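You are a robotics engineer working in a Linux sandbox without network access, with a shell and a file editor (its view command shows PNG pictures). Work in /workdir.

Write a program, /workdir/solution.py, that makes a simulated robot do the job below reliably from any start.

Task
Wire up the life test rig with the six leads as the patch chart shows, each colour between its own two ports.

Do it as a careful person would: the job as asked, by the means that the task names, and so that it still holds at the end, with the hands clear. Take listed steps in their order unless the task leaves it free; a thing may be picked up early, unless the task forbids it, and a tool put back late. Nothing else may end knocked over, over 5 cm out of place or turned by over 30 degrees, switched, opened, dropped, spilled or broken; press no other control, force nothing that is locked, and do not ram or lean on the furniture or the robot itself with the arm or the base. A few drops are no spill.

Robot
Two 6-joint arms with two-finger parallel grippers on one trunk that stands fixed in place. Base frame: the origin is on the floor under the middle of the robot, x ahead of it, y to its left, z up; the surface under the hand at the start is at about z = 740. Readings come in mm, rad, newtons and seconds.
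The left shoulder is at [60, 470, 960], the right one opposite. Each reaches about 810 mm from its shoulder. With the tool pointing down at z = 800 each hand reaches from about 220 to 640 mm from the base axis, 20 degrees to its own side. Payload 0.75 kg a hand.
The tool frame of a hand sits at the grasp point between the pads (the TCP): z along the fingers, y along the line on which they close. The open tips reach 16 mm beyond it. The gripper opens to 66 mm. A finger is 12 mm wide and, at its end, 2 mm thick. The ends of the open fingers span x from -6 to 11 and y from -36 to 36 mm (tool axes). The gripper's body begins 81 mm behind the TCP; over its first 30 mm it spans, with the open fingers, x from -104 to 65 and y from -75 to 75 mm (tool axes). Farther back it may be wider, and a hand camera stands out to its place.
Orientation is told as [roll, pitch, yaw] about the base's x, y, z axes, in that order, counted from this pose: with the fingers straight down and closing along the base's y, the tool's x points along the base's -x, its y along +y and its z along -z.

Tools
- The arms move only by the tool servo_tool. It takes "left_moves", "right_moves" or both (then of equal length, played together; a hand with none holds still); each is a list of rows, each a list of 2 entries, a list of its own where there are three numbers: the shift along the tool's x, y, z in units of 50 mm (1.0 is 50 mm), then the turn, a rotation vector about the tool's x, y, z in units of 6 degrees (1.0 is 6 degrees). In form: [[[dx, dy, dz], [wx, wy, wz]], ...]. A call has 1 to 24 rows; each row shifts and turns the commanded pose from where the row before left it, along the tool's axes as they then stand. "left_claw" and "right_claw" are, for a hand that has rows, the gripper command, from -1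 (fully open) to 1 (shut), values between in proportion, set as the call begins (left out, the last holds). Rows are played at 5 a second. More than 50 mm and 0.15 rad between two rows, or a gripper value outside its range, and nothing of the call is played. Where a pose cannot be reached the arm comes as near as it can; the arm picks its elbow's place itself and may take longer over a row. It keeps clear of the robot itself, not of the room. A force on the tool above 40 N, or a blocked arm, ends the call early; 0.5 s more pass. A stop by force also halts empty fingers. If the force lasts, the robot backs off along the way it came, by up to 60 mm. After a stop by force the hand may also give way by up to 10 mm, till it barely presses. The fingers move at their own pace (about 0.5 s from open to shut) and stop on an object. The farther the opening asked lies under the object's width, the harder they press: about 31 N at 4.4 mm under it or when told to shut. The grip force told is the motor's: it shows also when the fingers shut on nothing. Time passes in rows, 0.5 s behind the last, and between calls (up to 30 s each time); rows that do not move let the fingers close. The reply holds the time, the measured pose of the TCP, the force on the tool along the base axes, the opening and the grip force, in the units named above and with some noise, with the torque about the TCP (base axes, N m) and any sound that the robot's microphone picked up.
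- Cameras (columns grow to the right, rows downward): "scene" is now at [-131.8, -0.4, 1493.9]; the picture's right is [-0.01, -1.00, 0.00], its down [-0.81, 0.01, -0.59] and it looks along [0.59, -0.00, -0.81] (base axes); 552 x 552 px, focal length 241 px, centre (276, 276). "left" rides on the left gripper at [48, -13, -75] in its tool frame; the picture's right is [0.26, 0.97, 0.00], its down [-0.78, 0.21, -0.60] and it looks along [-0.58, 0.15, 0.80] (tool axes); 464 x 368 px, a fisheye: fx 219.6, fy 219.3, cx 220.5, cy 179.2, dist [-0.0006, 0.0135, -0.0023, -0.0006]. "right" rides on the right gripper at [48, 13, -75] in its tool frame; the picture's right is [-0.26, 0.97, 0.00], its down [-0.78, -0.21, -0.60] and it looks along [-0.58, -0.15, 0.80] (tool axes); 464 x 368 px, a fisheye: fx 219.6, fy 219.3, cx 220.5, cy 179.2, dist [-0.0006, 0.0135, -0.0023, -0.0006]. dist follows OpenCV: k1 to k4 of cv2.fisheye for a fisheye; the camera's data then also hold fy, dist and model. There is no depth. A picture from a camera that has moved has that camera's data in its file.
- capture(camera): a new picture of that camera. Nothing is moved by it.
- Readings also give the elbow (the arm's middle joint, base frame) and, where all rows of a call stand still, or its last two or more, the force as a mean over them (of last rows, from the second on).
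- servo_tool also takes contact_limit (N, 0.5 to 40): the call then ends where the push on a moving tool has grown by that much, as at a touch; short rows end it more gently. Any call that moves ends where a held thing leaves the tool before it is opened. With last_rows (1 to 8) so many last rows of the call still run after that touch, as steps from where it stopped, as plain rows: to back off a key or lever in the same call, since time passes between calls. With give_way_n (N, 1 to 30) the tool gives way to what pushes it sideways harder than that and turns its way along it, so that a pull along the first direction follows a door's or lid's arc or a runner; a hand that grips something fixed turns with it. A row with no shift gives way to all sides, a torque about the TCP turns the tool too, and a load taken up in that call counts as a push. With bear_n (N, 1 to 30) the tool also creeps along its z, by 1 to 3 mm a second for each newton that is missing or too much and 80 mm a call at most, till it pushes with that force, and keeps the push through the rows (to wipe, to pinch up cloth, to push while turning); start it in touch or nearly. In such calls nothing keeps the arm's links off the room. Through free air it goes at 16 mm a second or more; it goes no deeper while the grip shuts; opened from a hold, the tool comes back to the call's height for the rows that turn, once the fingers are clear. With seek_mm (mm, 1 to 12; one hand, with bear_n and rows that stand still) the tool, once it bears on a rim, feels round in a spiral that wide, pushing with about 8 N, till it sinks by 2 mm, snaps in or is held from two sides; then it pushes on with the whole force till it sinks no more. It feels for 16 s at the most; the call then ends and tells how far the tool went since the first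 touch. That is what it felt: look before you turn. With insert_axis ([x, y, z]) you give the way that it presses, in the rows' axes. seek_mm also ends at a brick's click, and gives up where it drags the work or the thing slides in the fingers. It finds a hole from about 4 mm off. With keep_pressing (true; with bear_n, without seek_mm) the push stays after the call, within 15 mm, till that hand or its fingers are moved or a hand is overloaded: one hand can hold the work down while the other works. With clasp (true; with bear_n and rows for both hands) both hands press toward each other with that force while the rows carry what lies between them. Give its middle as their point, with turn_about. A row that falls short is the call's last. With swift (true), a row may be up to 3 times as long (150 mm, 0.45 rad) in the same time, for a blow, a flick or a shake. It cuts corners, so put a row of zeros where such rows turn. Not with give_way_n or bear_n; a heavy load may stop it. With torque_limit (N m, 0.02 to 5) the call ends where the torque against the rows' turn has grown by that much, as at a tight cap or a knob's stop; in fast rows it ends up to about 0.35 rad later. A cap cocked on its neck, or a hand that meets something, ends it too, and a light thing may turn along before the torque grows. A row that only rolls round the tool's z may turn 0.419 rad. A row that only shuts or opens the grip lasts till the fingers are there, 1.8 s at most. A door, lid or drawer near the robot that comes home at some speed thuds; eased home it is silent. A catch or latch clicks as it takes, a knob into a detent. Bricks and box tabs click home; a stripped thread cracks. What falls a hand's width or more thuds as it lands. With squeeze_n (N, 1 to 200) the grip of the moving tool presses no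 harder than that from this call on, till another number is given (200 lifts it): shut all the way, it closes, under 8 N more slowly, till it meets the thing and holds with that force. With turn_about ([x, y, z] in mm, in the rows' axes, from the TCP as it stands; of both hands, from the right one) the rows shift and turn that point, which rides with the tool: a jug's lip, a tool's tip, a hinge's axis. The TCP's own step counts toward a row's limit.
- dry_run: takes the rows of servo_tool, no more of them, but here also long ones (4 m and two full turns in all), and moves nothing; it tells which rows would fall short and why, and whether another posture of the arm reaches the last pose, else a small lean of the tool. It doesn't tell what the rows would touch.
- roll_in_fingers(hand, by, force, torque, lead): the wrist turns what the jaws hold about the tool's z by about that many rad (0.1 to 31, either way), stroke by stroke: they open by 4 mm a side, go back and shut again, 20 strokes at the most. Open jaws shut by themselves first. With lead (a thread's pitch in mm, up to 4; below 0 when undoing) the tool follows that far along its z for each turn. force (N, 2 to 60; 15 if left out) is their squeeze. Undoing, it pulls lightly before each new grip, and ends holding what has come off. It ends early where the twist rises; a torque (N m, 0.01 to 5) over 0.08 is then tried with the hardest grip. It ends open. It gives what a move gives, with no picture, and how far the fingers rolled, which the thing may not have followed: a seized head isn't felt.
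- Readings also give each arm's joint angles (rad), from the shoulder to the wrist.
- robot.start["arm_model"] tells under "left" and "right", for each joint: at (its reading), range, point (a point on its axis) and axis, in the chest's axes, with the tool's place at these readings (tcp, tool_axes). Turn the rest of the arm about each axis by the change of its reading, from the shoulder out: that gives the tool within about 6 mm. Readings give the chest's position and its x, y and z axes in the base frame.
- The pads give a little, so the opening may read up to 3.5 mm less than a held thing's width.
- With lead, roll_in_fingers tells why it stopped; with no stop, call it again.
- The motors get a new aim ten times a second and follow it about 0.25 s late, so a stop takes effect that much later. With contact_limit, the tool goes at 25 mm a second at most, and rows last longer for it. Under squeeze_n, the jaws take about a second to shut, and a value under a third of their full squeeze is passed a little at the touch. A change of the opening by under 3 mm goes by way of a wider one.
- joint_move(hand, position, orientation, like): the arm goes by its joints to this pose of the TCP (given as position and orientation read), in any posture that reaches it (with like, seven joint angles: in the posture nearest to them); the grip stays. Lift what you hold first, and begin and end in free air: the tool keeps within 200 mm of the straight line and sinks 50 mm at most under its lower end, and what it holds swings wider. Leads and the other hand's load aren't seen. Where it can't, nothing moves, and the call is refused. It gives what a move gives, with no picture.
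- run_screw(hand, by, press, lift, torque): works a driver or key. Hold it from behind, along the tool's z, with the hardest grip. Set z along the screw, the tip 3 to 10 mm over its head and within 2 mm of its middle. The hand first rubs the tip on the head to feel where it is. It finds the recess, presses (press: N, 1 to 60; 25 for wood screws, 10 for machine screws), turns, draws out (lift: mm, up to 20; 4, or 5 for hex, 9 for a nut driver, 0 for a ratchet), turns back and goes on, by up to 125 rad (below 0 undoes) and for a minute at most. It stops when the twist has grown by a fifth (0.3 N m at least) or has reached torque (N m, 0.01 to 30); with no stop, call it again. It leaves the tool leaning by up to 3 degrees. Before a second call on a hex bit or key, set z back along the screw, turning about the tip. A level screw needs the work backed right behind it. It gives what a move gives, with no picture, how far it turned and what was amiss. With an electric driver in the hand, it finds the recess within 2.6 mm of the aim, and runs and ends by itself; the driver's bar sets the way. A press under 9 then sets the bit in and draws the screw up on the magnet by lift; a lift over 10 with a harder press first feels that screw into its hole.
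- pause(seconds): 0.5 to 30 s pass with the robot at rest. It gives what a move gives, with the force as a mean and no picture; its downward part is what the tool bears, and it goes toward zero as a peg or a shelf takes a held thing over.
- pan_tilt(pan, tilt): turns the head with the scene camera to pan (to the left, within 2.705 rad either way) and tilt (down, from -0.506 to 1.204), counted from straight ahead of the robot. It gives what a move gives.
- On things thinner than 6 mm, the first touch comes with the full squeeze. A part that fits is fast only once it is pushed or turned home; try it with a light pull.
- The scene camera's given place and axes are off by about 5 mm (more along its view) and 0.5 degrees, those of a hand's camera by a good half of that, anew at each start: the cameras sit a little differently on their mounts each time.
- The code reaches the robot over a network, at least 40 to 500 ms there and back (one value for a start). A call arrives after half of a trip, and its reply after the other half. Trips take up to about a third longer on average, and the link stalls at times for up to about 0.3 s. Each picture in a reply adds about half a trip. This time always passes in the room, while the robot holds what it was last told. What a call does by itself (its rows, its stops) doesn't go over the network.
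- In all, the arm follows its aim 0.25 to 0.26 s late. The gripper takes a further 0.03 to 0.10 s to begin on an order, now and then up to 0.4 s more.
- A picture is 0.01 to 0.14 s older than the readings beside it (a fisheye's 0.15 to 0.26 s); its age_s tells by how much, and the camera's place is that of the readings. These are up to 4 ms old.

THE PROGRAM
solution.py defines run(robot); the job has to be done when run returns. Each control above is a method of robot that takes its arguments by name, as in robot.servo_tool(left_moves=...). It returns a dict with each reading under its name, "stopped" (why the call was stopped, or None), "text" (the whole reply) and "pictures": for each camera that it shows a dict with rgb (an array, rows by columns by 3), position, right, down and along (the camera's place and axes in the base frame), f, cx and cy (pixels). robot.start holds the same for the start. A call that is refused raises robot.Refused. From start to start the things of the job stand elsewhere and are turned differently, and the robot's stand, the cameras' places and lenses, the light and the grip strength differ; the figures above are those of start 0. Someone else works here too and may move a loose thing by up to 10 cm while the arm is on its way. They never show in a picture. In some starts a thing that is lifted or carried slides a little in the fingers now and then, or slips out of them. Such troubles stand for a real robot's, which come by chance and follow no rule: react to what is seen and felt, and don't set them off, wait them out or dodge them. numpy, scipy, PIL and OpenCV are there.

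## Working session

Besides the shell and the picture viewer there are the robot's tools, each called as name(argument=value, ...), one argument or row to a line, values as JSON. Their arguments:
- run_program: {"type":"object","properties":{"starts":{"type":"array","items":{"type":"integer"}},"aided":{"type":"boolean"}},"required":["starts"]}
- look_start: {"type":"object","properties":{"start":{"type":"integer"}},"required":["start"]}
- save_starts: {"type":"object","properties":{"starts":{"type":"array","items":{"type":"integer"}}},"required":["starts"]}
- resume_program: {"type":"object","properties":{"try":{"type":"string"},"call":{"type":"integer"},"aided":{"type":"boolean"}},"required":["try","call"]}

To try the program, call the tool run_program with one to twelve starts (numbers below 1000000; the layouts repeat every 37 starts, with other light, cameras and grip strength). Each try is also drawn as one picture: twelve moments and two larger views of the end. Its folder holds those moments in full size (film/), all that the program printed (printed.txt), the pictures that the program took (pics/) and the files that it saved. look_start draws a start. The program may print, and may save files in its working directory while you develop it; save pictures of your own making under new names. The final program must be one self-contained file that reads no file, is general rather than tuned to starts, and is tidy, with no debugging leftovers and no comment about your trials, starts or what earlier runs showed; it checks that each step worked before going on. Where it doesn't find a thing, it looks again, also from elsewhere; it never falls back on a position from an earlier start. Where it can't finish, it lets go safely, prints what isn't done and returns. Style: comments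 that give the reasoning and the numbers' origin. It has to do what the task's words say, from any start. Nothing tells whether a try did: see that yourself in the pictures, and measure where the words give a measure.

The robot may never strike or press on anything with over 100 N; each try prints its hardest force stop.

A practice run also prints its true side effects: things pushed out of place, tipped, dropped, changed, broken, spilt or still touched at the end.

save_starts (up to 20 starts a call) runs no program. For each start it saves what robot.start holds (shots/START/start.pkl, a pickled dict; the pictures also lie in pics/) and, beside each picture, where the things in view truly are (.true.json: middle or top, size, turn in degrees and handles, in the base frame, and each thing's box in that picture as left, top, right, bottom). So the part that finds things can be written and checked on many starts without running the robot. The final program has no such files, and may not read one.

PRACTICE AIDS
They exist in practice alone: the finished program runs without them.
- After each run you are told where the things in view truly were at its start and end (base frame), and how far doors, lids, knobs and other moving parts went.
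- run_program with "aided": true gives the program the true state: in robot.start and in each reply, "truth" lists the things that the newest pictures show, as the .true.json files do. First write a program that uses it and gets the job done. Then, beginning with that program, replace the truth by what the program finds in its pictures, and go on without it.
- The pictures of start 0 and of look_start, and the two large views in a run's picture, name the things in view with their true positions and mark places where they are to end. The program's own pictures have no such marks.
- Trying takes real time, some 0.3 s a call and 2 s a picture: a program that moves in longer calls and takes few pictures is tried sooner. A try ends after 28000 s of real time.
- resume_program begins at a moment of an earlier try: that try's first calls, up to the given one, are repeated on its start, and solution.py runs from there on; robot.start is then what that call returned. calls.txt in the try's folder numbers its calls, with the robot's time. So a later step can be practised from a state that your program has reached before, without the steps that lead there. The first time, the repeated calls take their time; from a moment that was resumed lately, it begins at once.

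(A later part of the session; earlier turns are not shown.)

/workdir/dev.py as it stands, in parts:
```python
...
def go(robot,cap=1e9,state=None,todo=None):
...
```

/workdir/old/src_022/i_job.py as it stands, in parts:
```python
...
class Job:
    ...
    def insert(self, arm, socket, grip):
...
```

```bash
cd /workdir && cat > solution.py <<'EOF'
import sys; sys.path.insert(0,'/workdir')
from dev import *
def run(robot): go(robot, cap=1600)
EOF
wc -l src/*.py dev.py && cat dev.py && cat src/a_geom.py src/b_arm.py
```

```text
   147 src/a_geom.py
   220 src/b_arm.py
   184 src/c_box.py
    40 src/d_survey.py
   124 src/e_plug.py
    95 src/f_chart.py
   138 src/g_hand.py
    66 src/h_held.py
   175 src/i_cell.py
   309 src/j_insert.py
   442 src/k_job.py
    79 dev.py
  2019 total
import sys,time,pickle,glob,os,traceback
INK_SCALE=4
for f in sorted(glob.glob('/workdir/src/*.py')):
    exec(compile(open(f).read(),f,'exec'))
np.set_printoptions(precision=2,suppress=True,linewidth=250)
PN={'sample':['EARTH','FEED','A','B','C'],'battery':['EARTH','POS','NEG'],'counter':['COM','1','2','3']}
def mk(f='/workdir/tpl4.pkl'):
    T=pickle.load(open(f,'rb')); B=[]
    for n,o in T.items():
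        b=Box(n,[o['D'],o['W'],o['H']],o['pitch'],o['row'],PN[n],o['ink']); b.pose=o['pose'].copy(); B.append(b)
    return B
def fmt(a):
    if isinstance(a,np.ndarray): return '('+' '.join(('%.0f' if abs(x)>=50 else '%.1f' if abs(x)>=3 else '%.2f')%x for x in a.ravel())+')'
    if isinstance(a,(list,tuple)): return '['+' '.join(map(fmt,a))+']'
    if isinstance(a,(float,np.floating)): return '%.2f'%a
    return str(a)
class Cap(BaseException): pass
L=None
def note(*a):
    if L is None: return
    if a[0]=='plan': L.now=a[1]
    if a[0]=='==': L.keep()
    L.say(*a)
def tag(t,grip=None):
    if L is not None: L.tag,L.grip=t,grip
class DevLink(Link):
    def __init__(s,robot,cap=1e9):
        super().__init__(robot); s.n=0; s.k=0; s.tag=''; s.grip=None; s.now=''; s.f=open('log.txt','w'); s.pf=open('pics.pkl','wb'); s.cell=None; s.cap=cap
    def say(s,*a): print(*map(fmt,a),file=s.f,flush=True)
    def keep(s):
        c=s.cell
        st=dict(arms=[(a.error,a.lead,a.aim,a.shoulder) for a in c.arms],boxes=[b.pose for b in c.bench.boxes],chart=c.bench.chart,
                sockets=[(x.colour,x.filled) for x in c.bench.sockets],shift=c.head_shift,front=c.front,parked=[a in c.parked for a in c.arms])
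        pickle.dump(st,open(f'state{s.n}.pkl','wb'))
    def call(s,name,**k):
        if s.readings['clock']>s.cap: raise Cap()
        r=super().call(name,**k); s.n+=1
        if 'left_position' in r:
            ex=[l[:150] for l in r['text'].split('\n') if l.startswith('heard') or 'out of reach' in l]
            if 'squeeze_n' in k: ex+=[r['left_grasp_force'],r['right_grasp_force']]
            for h in('left','right'):
                if h+'_moves' in k or k.get('hand')==h:
                    s.say(f"    #{s.n} [{r['clock']}] {h[0]} n={len(k.get(h+'_moves',[]))}",np.array(r[h+'_position']),'F',np.array(r[h+'_ft_force']).round(),'op',r[h+'_opening'],('STOP '+r['stopped'][:110]) if r['stopped'] else '',ex or '')
        if name=='capture':
            p=dict(r['pictures'][k['camera']]); p['tag']=s.tag; p['cam']=k['camera']; p['truth']=r.get('truth'); p['state']={a:b for a,b in s.readings.items() if a not in('pictures','truth','text','arm_model')}
            c=s.cell; p['extra']=None
            if c:
                p['boxes']=[b.pose.copy() for b in c.bench.boxes]; p['chart']=c.bench.chart; p['filled']=[x.filled for x in c.bench.sockets]; p['job']=s.now
                if k['camera']=='scene': v=View(p).moved(c.head_shift)
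                else:
                    a=c.arms[k['camera']=='right']; v=a.view(p); p['pose']=a.pose()
                    if s.grip: p['extra']=((s.now or 'red').split()[0],*a.pose(),s.grip.tip.copy(),s.grip.lean)
                p['view']=(v.position,v.axes)
            p['rgb']=cv2.imencode('.png',p['rgb'])[1]; pickle.dump(p,s.pf); s.pf.flush()
            s.say(f'    #{s.n} pic',s.k,k['camera'],s.tag); s.k+=1; s.tag=''; s.grip=None
        return r
def restore(cell,state):
    st=pickle.load(open(state,'rb'))
    for a,x,p in zip(cell.arms,st['arms'],st['parked']):
        a.error,a.lead,a.aim,a.shoulder=x
        if p: cell.parked.add(a)
    for b,x in zip(cell.bench.boxes,st['boxes']): b.pose=x
    for b,x in zip(cell.bench.sockets,st['sockets']):
        b.colour,b.filled=x[:2]
    cell.bench.chart,cell.head_shift,cell.front=st['chart'],st['shift'],st['front']; cell.bench.rebuild()
def go(robot,cap=1e9,state=None,todo=None):
    global L
    L=link=DevLink(robot,cap); t=time.process_time()
    if 'arm_model' not in link.readings: link.readings=dict(link.readings,arm_model=pickle.load(open('/workdir/shots/0/start.pkl','rb'))['arm_model'])
    cell=link.cell=Cell(link,mk())
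    try:
        if state: restore(cell,state)
        else: cell.prepare()
        (todo or Job.work)(Job(cell))
    except Cap: link.say('CAP')
    except BaseException: link.say('CRASH',traceback.format_exc())
    n=sum(x.filled for x in cell.bench.sockets)
    link.say('END',n,'t',link.readings['clock'],'cpu',time.process_time()-t)
    print('filled',n)
import base64
import functools
import itertools

import cv2
import numpy as np
from scipy import ndimage
from scipy.optimize import least_squares, linear_sum_assignment, minimize
from scipy.spatial import ConvexHull
from scipy.spatial.transform import Rotation

# ---------------------------------------------------------------------------
# Geometry. Lengths are in mm and angles in rad, in the base frame.
# ---------------------------------------------------------------------------
rad = np.radians
norm = np.linalg.norm
UP = np.array([0.0, 0.0, 1.0])
TABLE = 740.0  # height of the bench top


def rot_x(a):
    return np.array([[1, 0, 0], [0, np.cos(a), -np.sin(a)], [0, np.sin(a), np.cos(a)]])


def rot_y(a):
    return np.array([[np.cos(a), 0, np.sin(a)], [0, 1, 0], [-np.sin(a), 0, np.cos(a)]])


def rot_z(a):
    return np.array([[np.cos(a), -np.sin(a), 0], [np.sin(a), np.cos(a), 0], [0, 0, 1]])


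def rot_of(vector):
    return cv2.Rodrigues(np.array(vector, float))[0]


def vector_of(rotation):
    return Rotation.from_matrix(rotation).as_rotvec()


def wrap(a):
    return (a + np.pi) % (2 * np.pi) - np.pi


def unit(v):
    return v / (norm(v, axis=-1, keepdims=True) + 1e-12)


def heading(a):
    return np.stack([np.cos(a), np.sin(a), np.zeros_like(a, float)], -1)


def bearing(v):
    return np.arctan2(v[..., 1], v[..., 0])


def tool_axes(yaw, pitch=0.0, roll=0.0):
    """The tool's axes, as columns, for an orientation as the robot tells it."""
    return rot_z(yaw) @ rot_y(pitch) @ rot_x(roll) @ np.diag([-1.0, 1.0, -1.0])


class View:
    """A picture with its lens, seen from a pose (axes: right, down, along)."""

    def __init__(self, picture, position=None, axes=None):
        self.picture = picture
        self.rgb = picture["rgb"]
        if position is None:
            position = picture["position"]
            u, _, vt = np.linalg.svd(np.array([picture[k] for k in ("right", "down", "along")]).T)
            axes = u @ vt
        self.position, self.axes = np.array(position, float), axes
        self.focal = np.array([picture["f"], picture.get("fy", picture["f"])])
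        self.centre = np.array([picture["cx"], picture["cy"]])
        self.dist = picture["dist"] if picture.get("model") == "fisheye" else None

    def moved(self, change):
        """The same picture from a pose shifted by change[:3] and turned by change[3:]."""
        return View(self.picture, self.position + change[:3], rot_of(change[3:]) @ self.axes)

    def stretch(self, angle):
        a, k = angle * angle, self.dist
        return 1 + a * (k[0] + a * (k[1] + a * (k[2] + a * k[3])))

    def pixels(self, points):
        v = (np.asarray(points, float) - self.position) @ self.axes
        if self.dist is None:
            return self.centre + self.focal * v[..., :2] / np.maximum(v[..., 2:], 1e-3)
        r = np.hypot(v[..., :1], v[..., 1:2]) + 1e-9
        angle = np.minimum(np.arctan2(r, v[..., 2:]), 1.7)
        return self.centre + self.focal * v[..., :2] * (angle * self.stretch(angle) / r)

    def rays(self, pixels):
        p = (np.asarray(pixels, float) - self.centre) / self.focal
        if self.dist is None:
            return unit(np.concatenate([p, np.ones_like(p[..., :1])], -1)) @ self.axes.T
        r = np.hypot(p[..., :1], p[..., 1:]) + 1e-9
        angle = r
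        for _ in range(4):
            angle = r / self.stretch(angle)
        return np.concatenate([p * np.sin(angle) / r, np.cos(angle)], -1) @ self.axes.T

    def on_level(self, pixels, z):
        """Where the pixels' rays meet the level plane at height z."""
        d = self.rays(pixels)
        return self.position + d * (z - self.position[2]) / np.minimum(d[..., 2:], -1e-3)

    def shows(self, pixels, margin=0):
        """Which pixels lie in the picture; a fisheye's image circle ends 1.1 rad off its axis."""
        size = np.array(self.rgb.shape[1::-1])
        ok = np.all((pixels >= margin) & (pixels <= size - 1 - margin), -1)
        if self.dist is not None:
            ok &= norm(pixels - self.centre, axis=-1) < 1.1 * self.focal[0] - margin
        return ok

    def sample(self, image, points):
        """Values of an image at a two-dimensional array of points in space."""
        uv = self.pixels(points).astype(np.float32)
        return cv2.remap(image, uv, None, cv2.INTER_LINEAR, borderMode=cv2.BORDER_REPLICATE)

    def grey(self):
        return self.rgb.astype(np.float32).mean(2)


class Solid:
    """A convex thing, given by its corners."""

    def __init__(self, corners):
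        self.planes = np.unique(ConvexHull(corners).equations.round(6), axis=0)

    def heights(self, points):
        return np.asarray(points) @ self.planes[:, :3].T + self.planes[:, 3]

    def gap(self, points):
        """How far points lie outside, at least."""
        return functools.reduce(np.maximum, (points @ plane[:3] + plane[3] for plane in self.planes))

    def hides(self, eye, points, margin=0.0):
        start, end = self.heights(eye) - margin, self.heights(points) - margin
        crossing = start / np.where(np.abs(start - end) < 1e-9, 1e-9, start - end)
        enters = np.where(start > 0, np.where(end > 0, 2, crossing), 0).max(-1)
        leaves = np.where((start <= 0) & (end > 0), crossing, 1).min(-1)
        return enters < leaves


def corners(xs, ys, zs):
    return np.array(list(itertools.product(xs, ys, zs)), float)
# ---------------------------------------------------------------------------
# The arms: turn, shoulder, elbow, then a roll-pitch-roll wrist. Link lengths
# and ranges are those of robot.start["arm_model"].
# ---------------------------------------------------------------------------
UPPER_ARM, FOREARM, HAND = 305.9, 300.0, 199.7
CRANK = np.arctan2(60, 300)  # the elbow sits 60 mm off the upper arm's line
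# The elbow is straight at 0.2 rad; near there its friction reads as a force that stops the arm.
LOWEST = np.array([-3.0, -1.75, 0.55, -2.9, 0.27, -3.02])
HIGHEST = np.array([3.0, 1.17, 3.05, 2.9, 2.16, 3.02])
# What a plan keeps clear of those limits, so that a closer look may still shift a pose by 15 mm.
SPARE = np.array([0.1, 0.06, 0.18, 0.1, 0.07, 0.12])
# How far a joint's aim runs ahead of it when it turns backward and forward (friction and sag).
LEAD = np.array([[-3, -45, -10, -6, -6, -6], [3, -3, 2, 6, 6, 6]]) / 1000
STIFFNESS = np.array([130, 190, 400, 100, 130, 50.0])  # N m per rad, from how far pushed joints give
# Spread of what the readings get wrong: six joint zeros, the shoulder's place, and the camera's
# place and turn on its mount.
ARM_SPREAD = np.r_[0.01, 0.02, 0.03, 0.08, 0.05, 0.05, [3.0] * 3, [3.0] * 3, [0.007] * 3]


def chain(q):
    """The TCP (from the shoulder), the tool's axes, and each joint's place and axis."""
    turn = rot_z(q[0])
    elbow = turn @ rot_y(q[1] + CRANK)[:, 2] * UPPER_ARM
    fore = turn @ rot_y(q[1] + q[2])
    wrist = elbow + fore[:, 2] * FOREARM
    rolled = fore @ rot_z(q[3])
    axes = rolled @ rot_y(q[4]) @ rot_z(q[5])
    places = np.array([np.zeros(3), np.zeros(3), elbow, wrist, wrist, wrist])
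    spins = np.array([UP, turn[:, 1], turn[:, 1], fore[:, 2], rolled[:, 1], axes[:, 2]])
    return wrist + axes[:, 2] * HAND, axes, places, spins


def posture(tcp, axes):
    """Joint angles for one or many tool poses (from the shoulder), wrist bent forward; NaN if out of reach."""
    wrist = tcp - axes[..., 2] * HAND
    r = norm(wrist, axis=-1)
    r = np.where((r > 60) & (r < UPPER_ARM + FOREARM - 1), r, np.nan)
    lift = np.arccos((UPPER_ARM ** 2 + r * r - FOREARM ** 2) / (2 * UPPER_ARM * r))
    bend = np.arccos((r * r - UPPER_ARM ** 2 - FOREARM ** 2) / (2 * UPPER_ARM * FOREARM))
    turn, shoulder, elbow = bearing(wrist), np.arccos(wrist[..., 2] / r) - lift - CRANK, bend + CRANK
    pitch = (shoulder + elbow)[..., None]
    side, fore = heading(turn + np.pi / 2), np.sin(pitch) * heading(turn) + np.cos(pitch) * UP
    m = np.stack([np.cross(side, fore), side, fore], -2) @ axes
    return np.stack([turn, shoulder, elbow, bearing(m[..., 2]), np.arccos(np.clip(m[..., 2, 2], -1, 1)),
                     np.arctan2(m[..., 2, 1], -m[..., 2, 0])], -1)


class Trouble(Exception):
    """A step did not work out; the job goes on from a fresh look."""


class Link:
    """The robot, with its newest readings and a count of the snaps that it has heard."""

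    def __init__(self, robot):
        self.robot, self.readings, self.snaps = robot, robot.start, 0

    def call(self, name, **arguments):
        try:
            reply = getattr(self.robot, name)(**arguments)
        except self.robot.Refused as refusal:
            raise Trouble(f"the robot refused {name}: {refusal}") from None
        if "left_position" in reply:
            self.readings = reply
        self.snaps += any(line.startswith("heard") and "snap" in line for line in reply.get("text", "").splitlines())
        return reply

    def capture(self, camera):
        return self.call("capture", camera=camera)["pictures"][camera]


class Arm:
    """One arm. Joint angles are as read; poses are true ones, corrected by `error`."""

    def __init__(self, link, side):
        self.link, self.side = link, side
        self.sign = 1 if side == "right" else -1
        self.shoulder = np.add(link.readings["chest position"], link.readings["arm_model"][side]["point"][1])
        self.error = np.zeros(len(ARM_SPREAD))
        self.lead = LEAD.copy()
        self.update()
        self.aim = self.q.copy()
        self.adrift = False  # whether the robot's commanded pose may differ from `aim`

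    def reading(self, name):
        return self.link.readings[f"{self.side}_{name}"]

    def update(self):
        """Take the joint angles from the readings, sharpened by the steadier reading of the pose."""
        j = self.reading("joint angles")
        q = np.array([self.sign * j[0], j[1], j[3], self.sign * j[4], j[5], self.sign * j[6]])
        roll, pitch, yaw = self.reading("orientation")
        tcp, axes, places, spins = chain(q)
        jac = np.c_[np.cross(spins, tcp - places), HAND * spins].T
        miss = np.r_[self.reading("position") - self.shoulder - tcp, HAND * vector_of(tool_axes(yaw, pitch, roll) @ axes.T)]
        self.q = q + np.linalg.solve(jac.T @ jac + 50 ** 2 * np.eye(6), jac.T @ miss)

    def pose(self, q=None, error=None):
        error = self.error if error is None else error
        tcp, axes = chain((self.q if q is None else q) + error[:6])[:2]
        return self.shoulder + error[6:9] + tcp, axes

    def point(self, local, q=None):
        tcp, axes = self.pose(q)
        return tcp + np.asarray(local) @ axes.T

    def view(self, picture, q=None, error=None):
        """A picture of this hand's camera, from where the camera truly was."""
        q, error = self.q if q is None else q, self.error if error is None else error
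        told, (told_tcp, told_axes), (tcp, axes) = View(picture), chain(q)[:2], self.pose(q, error)
        mount = (told.position - self.shoulder - told_tcp) @ told_axes + error[9:12]
        return View(picture, tcp + axes @ mount, axes @ rot_of(error[12:]) @ told_axes.T @ told.axes)

    def look(self):
        # A picture can be 0.26 s older than the readings, so the arm must have come to rest.
        self.play([self.aim])
        return self.view(self.link.capture(self.side))

    def joints_for(self, tcp, axes, spare=SPARE):
        """Joint angles for one or many tool poses, and whether the arm reaches them."""
        q = posture(tcp - self.shoulder - self.error[6:9], axes) - self.error[:6]
        return q, np.all((q > LOWEST + spare) & (q < HIGHEST - spare), -1)

    def bring(self, q, local, place, along=None, toward=None, ease=(1, 1, 1, 0, 0, 0)):
        """Change q little, so that a point of the tool gets to a place, and its line `along` points
        `toward`. `ease` tells how freely each joint may take part. Near the stretched wrist, where
        the plugs go in, this stays tame while a full pose would spin the forearm."""
        q, ease = np.array(q, float), np.array(ease, float)
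        for _ in range(12):
            tcp, axes, places, spins = chain(q + self.error[:6])
            point = tcp + axes @ local
            jac, miss = np.cross(spins, point - places).T, place - self.shoulder - self.error[6:9] - point
            if along is not None:
                jac = np.r_[jac, 100 * np.cross(spins, axes @ along).T]
                miss = np.r_[miss, 100 * (toward - axes @ along)]
            jac = jac * ease
            step = ease * np.linalg.solve(jac.T @ jac + 9 * np.eye(6), jac.T @ miss)
            q += step * min(1, 0.3 / (np.abs(step).max() + 1e-9))
            if np.abs(step).max() < 1e-4:
                break
        return q

    def passing(self, q, place):
        """Joint angles like q with the TCP at a place, the wrist straightened as far as that needs; or None."""
        for bend in np.linspace(q[4], 0.4, 5):
            there = self.bring(np.r_[q[:4], bend, q[5]], np.zeros(3), place)
            if np.all((there > LOWEST) & (there < HIGHEST)) and norm(self.pose(there)[0] - place) < 5:
                return there
        return None

    def way(self, start, goal, step=30.0):
        """Joint angles from start to goal: the wrist turns evenly while the TCP goes straight."""
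        a, b = self.pose(start)[0], self.pose(goal)[0]
        count = int(max(norm(b - a) / step, norm(goal - start) / 0.14)) + 1
        while True:
            way = [self.bring(start + (goal - start) * t, np.zeros(3), a + (b - a) * t) for t in np.arange(1, count) / count]
            way = [q if q[2] > LOWEST[2] - 0.1 else start + (goal - start) * (i + 1) / count for i, q in enumerate(way)]
            if self.strain([start] + way + [goal]) < 1:
                return way + [goal]
            count += 1 + count // 5

    @staticmethod
    def rows(way):
        poses = [chain(q)[:2] for q in way]
        return [[list((p1 - p0) @ r0 / 50), list(vector_of(r0.T @ r1) / rad(6))]
                for (p0, r0), (p1, r1) in zip(poses, poses[1:])]

    def strain(self, way):
        """The longest row of a way, as a share of what is safe: 1 unit (50 mm) and 1.43 units (0.15 rad) are allowed."""
        return np.max(norm(self.rows(way), axis=2) / [0.95, 1.35])

    def play(self, way, opening=None, **options):
        """Aim at these joint angles in turn. Gives why the arm was stopped, or None."""
        way = [q for a, b in zip([self.aim, *way], way) for q in np.linspace(a, b, 2 + int(self.strain([a, b]) ** 1.3))[1:]]
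        if opening is not None:
            options[self.side + "_claw"] = 1 - opening / 33
        for first in range(0, len(way), 24):
            part = list(way[first:first + 24])
            reply = self.link.call("servo_tool", **{self.side + "_moves": self.rows([self.aim] + part)}, **options)
            self.update()
            self.aim = np.array(self.q if reply["stopped"] else part[-1])
            self.adrift |= "out of reach" in reply["text"]
            if reply["stopped"]:
                return reply["stopped"]
        return None

    def jump(self, q):
        """Go by the robot's own joint_move. Rows count from the commanded pose, which the robot
        does not tell; after this move it is known."""
        tcp, axes = chain(q)[:2]
        yaw, pitch, roll = Rotation.from_matrix(axes @ tool_axes(0)).as_euler("ZYX")
        stopped = self.link.call("joint_move", hand=self.side, position=list(self.shoulder + tcp), orientation=[roll, pitch, yaw],
                                 like=[self.sign * q[0], q[1], 0.0, q[2], self.sign * q[3], q[4], self.sign * q[5]])["stopped"]
        self.update()
        self.aim, self.adrift = np.array(self.q if stopped else q), False

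    def move(self, *goals, step=30.0, **options):
        """Go through these joint angles; at the last, each joint is aimed beyond its goal by what
        friction holds back. Gives why the arm was stopped, or None."""
        change = goals[-1] - ([self.q] + list(goals))[-2]
        side, joints = (change > 0).astype(int), np.arange(6)
        moving = (np.abs(change) > 0.0006) | (len(goals) > 1)
        aims = [self.aim] + [q + self.lead.mean(0) for q in goals[:-1]] + [np.where(moving, goals[-1] + self.lead[side, joints], self.aim)]
        stopped = self.play([q for a, b in zip(aims, aims[1:]) for q in self.way(a, b, step)], **options)
        if not stopped:
            moving &= np.abs(change) > 0.01 * (len(goals) > 1)
            seen = np.clip(self.aim - self.q, LEAD[side, joints] - 0.015, LEAD[side, joints] + 0.015)
            self.lead[side[moving], joints[moving]] = seen[moving]
        return stopped

    def pushing(self, q, local, force):
        """The aim at which the arm, standing at q, puts this force (N) on a point of the tool."""
        tcp, axes, places, spins = chain(q)
        return q + np.cross(spins, tcp + axes @ local - places) @ force / 1000 / STIFFNESS

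    def rest(self):
        """Aim where the arm stands, so that it stops pressing on what it touches."""
        self.lead = LEAD.copy()
        reach = norm(chain(self.q)[0][:2])
        return self.q + [0, -0.02 * reach / 650, -0.004, 0, 0, 0]
```

```bash
cd /workdir && cat src/h_held.py src/j_insert.py
```

```text
def held_edges(near, on_edge):
    """Stretches of a held plug's outline, as seen from the side `near` of the fingers' middle plane.

    Points count along the plug from its tip, across it, and toward the camera; the body's edges are
    rounded by about 1 mm. Gives the points and a weight for each stretch; the pin's weigh most.
    """
    edges = [((0, -0.7, 0), (0, 0.7, 0), 1.2)]
    for side in (-1, 1):
        for s, across, weight in ((-14.5, (2, 5), 1.5), (-43.7, (4, 5.3), 0.5)):
            edges.append((*[(s, side * t, 8.3 - t if on_edge else 6) for t in across], weight))
        rim = (8.1 * side, 0) if on_edge else (6.1 * side, -5 * side * near)
        edges += [((a, *rim), (b, *rim), 0.5) for a, b in ((-16, -22), (-24, -32), (-35, -42))]
        edges += [((a, 1.7 * side, 0), (b, 1.7 * side, 0), 1.0) for a, b in ((-2, -5.5), (-5.5, -9))]
        edges += [((-1.6, 1.6 * side, 0), (-0.2, 0.7 * side, 0), 0.8), ((-46, 3.3 * side, 0), (-53, 2.6 * side, 0), 0.3)]
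    return np.array([np.linspace(a, b, 5) for a, b, _ in edges]), np.array([edge[2] for edge in edges])


class Grip:
    """A plug in the fingers: its pin's tip in the tool's axes, and its angle to the tool's z."""

    def __init__(self, tip, lean, on_edge=False):
        self.tip, self.lean, self.on_edge = np.array(tip, float), lean, on_edge
        self.view, self.slopes = None, []

    @property
    def upright(self):
        """The line of the tool that is to point straight down: the plug's, as far as the camera clears the panel."""
        return self.frame(min(self.lean, LEAN + 0.03))[0]

    @staticmethod
    def frame(lean):
        return np.array([rot_y(lean)[:, 2], [0, 1, 0], rot_y(lean)[:, 0]])

    def take(self, view, tcp, axes):
        """Keep a picture. The camera rides on the hand, so all pictures show the plug at one place,
        each before another background."""
        self.view = View(view.picture, (view.position - tcp) @ axes, axes.T @ view.axes)
        light = cv2.GaussianBlur(20 * np.sqrt(view.rgb.astype(np.float32) + 4), (0, 0), 0.7)
        self.slopes = [[cv2.Sobel(light, cv2.CV_32F, 1 - k, k) / 8 for k in (0, 1)], *self.slopes[:2]]

    def measure(self, slack, pivot, hinge):
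        """Fit the outline to the pictures. The plug may lie off by `slack` along and across itself, and
        be pivoted by up to `pivot` about the point `hinge` mm behind its tip. Gives the outline's contrast."""
        points, weights = held_edges(np.sign((self.view.position - self.tip)[1]), self.on_edge)
        step, pivots = 0.3 if slack[0] > 3 else 0.2, np.arange(-pivot, pivot + 0.01, 0.03)
        # A kinked cable can hold a lying plug's tail up, but hardly its pin.
        pivots = pivots[(self.lean + pivots > LEAN - 0.46) & (self.lean + pivots < LEAN + 0.16)]
        shifts = level_grid((0, 0), step * np.round(np.add(slack, step) / step), 0, step)
        tips = [self.tip + hinge * (self.frame(self.lean + turn) - self.frame(self.lean))[0] for turn in pivots]
        scores = np.zeros((len(pivots), *shifts.shape[:2]))
        ages = 0.6 ** np.arange(len(self.slopes))
        for score, tip, turn in zip(scores, tips, pivots):
            outline = tip + points @ self.frame(self.lean + turn)
            lines = unit(self.view.pixels(outline[:, -1]) - self.view.pixels(outline[:, 0]))
            pixels = self.view.pixels(outline.reshape(-1, 3) + shifts.reshape(-1, 1, 3) @ self.frame(self.lean)).astype(np.float32)
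            for slopes, share in zip(self.slopes, ages / ages.sum()):
                # Slopes are averaged with their signs, so that print behind the plug cancels out.
                right, down = (cv2.remap(slope, pixels, None, cv2.INTER_LINEAR).reshape(-1, *points.shape).mean(2) for slope in slopes)
                contrast = np.sqrt(norm(right * lines[:, 1:] - down * lines[:, :1], axis=2) + 1) @ weights / weights.sum()
                score += share * contrast.reshape(score.shape)
        likely = scores * (1 - 0.04 * np.sum((shifts[..., :2] / slack) ** 2, -1) - 0.04 * (pivots[:, None, None] / min(pivot + 0.01, 0.25)) ** 2)
        inner = likely[:, 1:-1, 1:-1]
        k, y, x = np.add(np.unravel_index(inner.argmax(), inner.shape), (0, 1, 1))
        self.tip = tips[k] + (shifts[0, 0] - step * np.r_[peak_of(scores[k], y, x)[::-1], 0]) @ self.frame(self.lean)
        self.lean += pivots[k]
        return float(scores[k, y, x])
# ---------------------------------------------------------------------------
# Plugging in. A port takes the pin from about 1.5 mm off, and a joint that is
# asked for a small step sticks and then slips by more than that. So turn and
# elbow are set above the panel, and the shoulder alone brings the pin down.
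# ---------------------------------------------------------------------------
SHOULDER = np.eye(6)[1]
ABOVE = 12.0  # height of the pin for looking and lining up; the arm's height scatters by 3 mm
BESIDE = 11.0  # from a port's middle to the plain panel: its ring has a radius of 7 mm
# How far the shoulder's aim lies above that of a descent, for it to stand and to rise.
STANDING, RISING = 0.018, 0.04


class PinGuess:
    """How far the pin may truly be from where it seems, ahead of the camera and to its left. The camera sees
    the panel at 23 degrees, so that a pixel is 1.3 mm ahead and 0.5 mm across. Each miss narrows that down."""

    def __init__(self, ray):
        self.axes, self.offsets = rot_z(bearing(ray)), level_grid((0, 0), (6, 3), 0, 0.25)
        self.odds = (1 + np.sum((self.offsets[..., :2] / [2.6, 1.2]) ** 2, -1)) ** -3

    def best(self):
        # The port's mouth and the scatter of a descent together spread a try over about 1 mm.
        return self.axes @ self.offsets.reshape(-1, 3)[ndimage.gaussian_filter(self.odds, 4, mode="constant").argmax()]

    def missed(self, seeming):
        """Take in that the pin stood on the panel when it seemed to be this far from the port."""
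        apart = norm((seeming @ self.axes + self.offsets)[..., :2], axis=-1)
        self.odds *= 1 - 0.85 * np.exp(-(apart / 1.4) ** 4)


class Insertion:
    """The way of a held plug into a socket. `goal` is the socket's place as this arm's readings count."""

    def __init__(self, cell, arm, socket, grip):
        self.cell, self.arm, self.socket, self.grip, self.goal = cell, arm, socket, grip, socket.place
        self.posture = self.choose_posture()
        self.lead = LEAD[1].copy()  # aim less reading: after a stroke, and for the shoulder after a descent
        # While the shoulder goes down, the elbow slips inward and the turn follows the roll of the forearm.
        self.drift = rot_z(bearing(self.goal - arm.shoulder)) @ [-0.9, 0.6 + 0.5 * np.sign(self.posture[3]), 0]
        self.eye = None  # the camera's place in the latest picture
        self.snaps = cell.link.snaps

    def choose_posture(self):
        posture = upright_posture(self.cell.bench, self.arm, self.socket, self.grip)
        if posture is None or not LEAN - 0.4 < self.grip.lean < LEAN + 0.14:
            raise Trouble("the plug sits askew in the fingers")
        return posture

    def tip(self, q=None):
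        return self.arm.point(self.grip.tip, q)

    def depth(self):
        return (self.goal - self.tip())[2]

    def snapped(self):
        return self.cell.link.snaps > self.snaps

    def swung(self, q, height):
        """These joint angles with the shoulder turned so that the pin is this high above the panel."""
        tip = self.tip(q)
        return q + SHOULDER * (tip[2] - self.goal[2] - height) / norm((tip - self.arm.shoulder)[:2])

    def over(self, place, height):
        """Joint angles with the plug upright over a place on the panel."""
        return self.swung(self.arm.bring(self.posture, self.grip.tip, place, self.grip.upright, -UP, (1, 1, 1, 0.3, 1, 1)), height)

    def beside(self):
        """The places on the panel to either side of the port, as far as the hand has room there."""
        across = BESIDE * self.arm.pose(self.posture)[1][:, 1]
        places = [self.goal + across * self.arm.sign, self.goal - across * self.arm.sign]
        rooms = [min(self.cell.bench.clearance(self.arm, *self.arm.pose(self.over(place, 0)), 14), 6) for place in places]
        return [place for room, place in sorted(zip(rooms, places), key=lambda pair: -pair[0]) if room > 0 or room == max(rooms)]

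    def play(self, way, **options):
        stopped = self.arm.play(way, **options)
        if self.arm.reading("opening") < 8:
            raise Trouble("the plug slipped out of the fingers")
        return stopped

    def approach(self, via=()):
        self.cell.travel(self.arm, self.over(self.beside()[0], ABOVE + 3), via=via)
        self.lead[1] = np.clip(self.arm.lead[1, 1], -0.016, 0.0)
        self.snaps = self.cell.link.snaps
        self.sight()
        self.measure((5, 1.5), 0.3, 20)
        self.straighten()

    def sight(self):
        """Take a picture and place the port by the print round it. The plug is in the same picture, so that the
        arm's own errors drop out."""
        tag(self.socket.colour, self.grip)
        view, box = self.arm.look(), self.socket.box
        for boxes, shift, turn in ((self.cell.bench.boxes, 2, 0.015), ([box], 3, 0.03), (self.cell.bench.boxes, 4, 0.04)):
            true, found = locate(view, boxes, shift, turn, box) or (None, [])
            if sum(match[0] is box for match in found) >= 2:
                break
        else:
            # With most of the print hidden, a few clear marks near the port will do.
            found = [match for match in match_marks(view, [box], 14) if match[3] > 0.75]
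            true = found and view.moved(view_change(view, found, 2, 0.012))
            note("  few marks", len(found))
        goal = view.position + view.axes @ true.axes.T @ (self.socket.place - true.position) if true else None
        if goal is None or norm(goal - self.socket.place) > 9:
            note("  unseen", goal)
            self.cell.jolted = True
            raise Trouble("the panel is not where it was")
        self.goal, self.eye = goal, view.position
        self.grip.take(view, *self.arm.pose())

    def measure(self, *freedom):  # DEV
        contrast = self.grip.measure(*freedom)  # DEV
        note("sight goal", self.goal - self.socket.place, "tip", self.grip.tip, self.grip.lean - LEAN, contrast, "off", self.off(self.tip()))  # DEV

    def off(self, p):  # DEV
        return (p - self.goal) @ rot_z(bearing(self.arm.pose()[1][:, 2]))  # DEV

    def straighten(self):
        """Set the plug upright if it has turned out to lean by more than the port forgives."""
        if norm(self.arm.pose()[1] @ self.grip.upright + UP) > 0.09:
            note("  straighten")
            self.posture = self.choose_posture()
            self.arm.move(self.swung(self.arm.q, ABOVE + 3), self.over(self.tip() * [1, 1, 0] + self.goal[2] * UP, ABOVE + 3), step=10)
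            self.sight()

    def feel(self):
        """Set the pin on the panel beside the port. A picture tells the direction to its tip but hardly the
        distance; now the tip is where that line meets the panel. Gives False if it stands on something else."""
        grip = self.grip
        for place in self.beside():
            self.line_up(place, 2.5)
            self.lower(5)
            if self.depth() > 2.5:
                self.lower(4)
            self.sight()
            self.measure((3, 1), 0.15, 20)
            farther = norm(self.tip() - self.eye) * self.depth() / (self.tip() - self.eye)[2]
            note("FEEL", farther)
            # A cable under the pin makes it seem 10 mm farther.
            if -13 < farther < 6:
                grip.tip += farther * unit(grip.tip - grip.view.position)
                self.measure((1, 0.6), 0.12, 0)
                grip.tip += (grip.tip - grip.view.position) * self.depth() / (self.tip() - self.eye)[2]
                self.straighten()
                return True
        return False

    def line_up(self, target, tolerance=0.7):
        """Set turn and elbow so that the shoulder will swing the pin on to a place on the panel.

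        A stroke that is run again ends within about 0.7 mm of the same place, so it is repeated
        with its end corrected by a part of what it missed.
        """
        arm, back, target = self.arm, np.array([-0.014, 0, -0.026, 0, 0, 0]), target - self.drift
        for k in range(7):
            miss = self.tip(self.swung(arm.q, 0)) - target
            note("  miss", self.off(miss + self.goal)[:2], -self.depth())
            if norm(miss[:2]) < tolerance + 0.15 * k and self.depth() < -3:
                return
            want = self.swung(arm.bring(arm.q, self.grip.tip, target), ABOVE - 2)
            if k:
                self.lead[[0, 2]] = np.clip(self.lead + 0.65 * (want - arm.q), LEAD[1] - 0.02, LEAD[1] + 0.02)[[0, 2]]
            aim = np.r_[(want + self.lead)[:3] - STANDING * SHOULDER[:3], arm.aim[3:]]
            first = aim + SHOULDER * np.interp(want[1] - arm.q[1], (-0.006, -0.003, 0.008, 0.012), (STANDING - RISING, 0, 0, STANDING))
            # The pin leaves the panel before it moves along it.
            lift = [arm.aim + SHOULDER * (first - arm.aim)] * (self.depth() > -3)
            if self.play(lift + [first + back] * 2 + [aim + back * t for t in (0.55, 0.3, 0.1, 0)]):
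                self.cell.jolted = True
                raise Trouble("the hand met something")
        if norm((self.tip(self.swung(arm.q, 0)) - target)[:2]) > 4:
            raise Trouble("something holds the hand off the port")

    def lower(self, force):
        """Bring the pin down by the shoulder alone, till it presses with about this force. Gives how far
        the aims lie from the joints but for that force."""
        arm = self.arm
        aim = arm.aim.copy()
        aim[1] = arm.pushing(self.swung(arm.q, min(-self.depth(), 0)), self.grip.tip, -force * UP)[1] + self.lead[1]
        rest = arm.aim - arm.q
        self.play([arm.aim + (aim - arm.aim) * t for t in (0.45, 0.65, 0.8, 0.9, 1)])
        rest[1] = self.lead[1]
        note("  entry", self.off(self.tip()))
        return rest

    def push(self, rest, drift):
        """Push, harder step by step, till the plug snaps in (at about 9 N) or sinks no more.

        A plug pivots in the fingers, and jams in the port once it leans. So the hand is held over the port:
        where it entered, but for the share `drift` of its offset, which is put down to the plug's lean.
        """
        arm, force, trim = self.arm, 6.0, 0.0
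        forward = unit(arm.pose()[1][:, 2] * [1, 1, 0])
        entry = (self.tip() - self.goal) @ forward
        for _ in range(8):
            before, tip, snapped = self.depth(), self.tip(), self.snapped()
            miss = entry * np.interp(before, (3, 7), (1, 1 - drift)) - (tip - self.goal) @ forward
            trim = np.clip(trim + 0.6 * miss, -2.5, 2.5) if before > 2 else 0.0
            place = tip - 3 * UP * (before > 1.5) + (miss + trim) * forward
            aim = arm.pushing(arm.bring(arm.q, self.grip.tip, place, self.grip.upright, -UP, np.ones(6)), self.grip.tip, -force * UP)
            stopped = self.play(list(np.linspace(arm.aim, aim + rest - [0, 0, 0.004, 0, 0, 0], 3)[1:]))
            note("  push", force, self.off(self.tip()), stopped or "")
            if snapped or stopped or not -2 < self.depth() < PIN + 4:
                return
            if self.snapped():
                force = max(force + 2, 11)
            # The rim's funnel may still guide a pin that has sunk into it; the plain panel does not.
            elif self.depth() < before + 0.8 and force >= (6 if self.depth() < 0.4 else 12 if self.depth() < 3 else 15):
                return
            else:
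                force = min(force + 3, 15)

    def ease(self):
        """Stop pressing, and hold the plug so lightly for a moment that the port sets it straight."""
        self.play([self.arm.rest()] * 2)
        try:
            self.play([self.arm.aim] * 4, opening=0, squeeze_n=1.5)
        finally:
            self.arm.play([self.arm.aim] * 2, opening=0, squeeze_n=200)
        note("  eased", self.off(self.tip()))

    def pull(self):
        """Draw the pin straight out. Gives False if the plug holds against a light pull."""
        arm = self.arm
        self.play([arm.rest()] * 2)
        # An aim 26 mm above the soft arm pulls with 10 to 15 N.
        for _ in range(3):
            if self.depth() > -4:
                above = np.r_[self.tip()[:2], self.goal[2] + ABOVE]
                arm.move(arm.bring(arm.q, self.grip.tip, above, self.grip.upright, -UP, np.ones(6)), step=6)
                note("  pull", self.off(self.tip()))
        return self.depth() < 8

    def sweep(self):
        """Wipe cables off the port with the pin: to either side, then away from the arm. Each stroke
        passes 5 mm beside the hole, and ends where the plug's body clears what it has pushed."""
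        arm, outward = self.arm, unit((self.goal - self.arm.shoulder) * [1, 1, 0])
        for turn in (np.pi / 2, -np.pi / 2, 0):
            way, beside = rot_z(turn) @ outward, -5 * (outward if turn else np.cross(UP, outward))
            self.line_up(self.goal + beside - 6 * way, 1.5)
            self.lower(2)
            if self.depth() < 2:
                stroke = [arm.bring(arm.q, self.grip.tip, self.tip() + length * way) for length in range(4, 27, 4)]
                self.play([arm.aim + q - arm.q for q in stroke if self.cell.bench.clearance(arm, *arm.pose(q), 12) > 0] or [arm.aim])
                note("  swept", self.off(self.tip()))
            arm.move(self.swung(arm.q, ABOVE))

    def standing(self):
        """How far the plug's body stands above the panel, given that its pin is in the port."""
        self.sight()
        self.measure((5, 1), 0.09, 20)
        ray = self.tip() - self.eye
        return PIN + self.eye[2] + ray[2] * norm((self.goal - self.eye)[:2]) / norm(ray[:2]) - self.goal[2]

    def peck(self, guess):
        """Try the likeliest place for the port. Gives how deep the pin went."""
        self.line_up(self.goal - guess.best())
        rest = self.lower(3)
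        entry = self.tip() - self.goal
        self.push(rest, 0.4)
        for _ in range(2):
            if not self.snapped() and 5 < self.depth() < PIN + 4:
                self.ease()
                self.push(rest, 0.0)
        note("PECK", 0, self.snapped(), self.depth(), "seen", entry @ guess.axes, guess.best() @ guess.axes, 0)
        if -2 < self.depth() < 3:
            guess.missed(entry)
        return self.depth()

    def run(self):
        guess, sweeps, trust = PinGuess(self.tip() - self.eye), 0, 0
        for _ in range(8):
            if not trust and not self.feel():
                depth = -np.inf
            else:
                depth, trust = self.peck(guess), (trust or 3) - 1
            if self.snapped():
                return self.release()
            if -2 < depth < 3:
                continue
            # Neither on the panel nor home: the plug has shifted in the fingers, or a cable is in the way.
            if not self.pull():
                standing = self.standing()
                note("FAST", standing)
                if standing < 2.5:
                    return self.release()
                self.ease()
                self.pull()
                break
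            if not -2 < depth < 7.5:
                if sweeps == 2 or depth > PIN + 4:
                    break
                self.sweep()
                sweeps += 1
            trust = 0
            self.sight()
            self.measure((5, 1), 0.3, 29)
            self.straighten()
        self.arm.move(self.swung(self.arm.q, ABOVE))
        raise Trouble("the plug does not go in")

    def release(self):
        arm = self.arm
        self.socket.filled = True
        self.play([arm.rest()])
        note("standing", self.standing())  # DEV
        arm.play([arm.aim], opening=22)
        self.cell.held = None
        # The fingers leave along themselves, so that they slide out from under the cable.
        tcp, axes = arm.pose()
        arm.move(arm.bring(arm.q, np.zeros(3), tcp - 40 * axes[:, 2] + 15 * UP), step=15)
```

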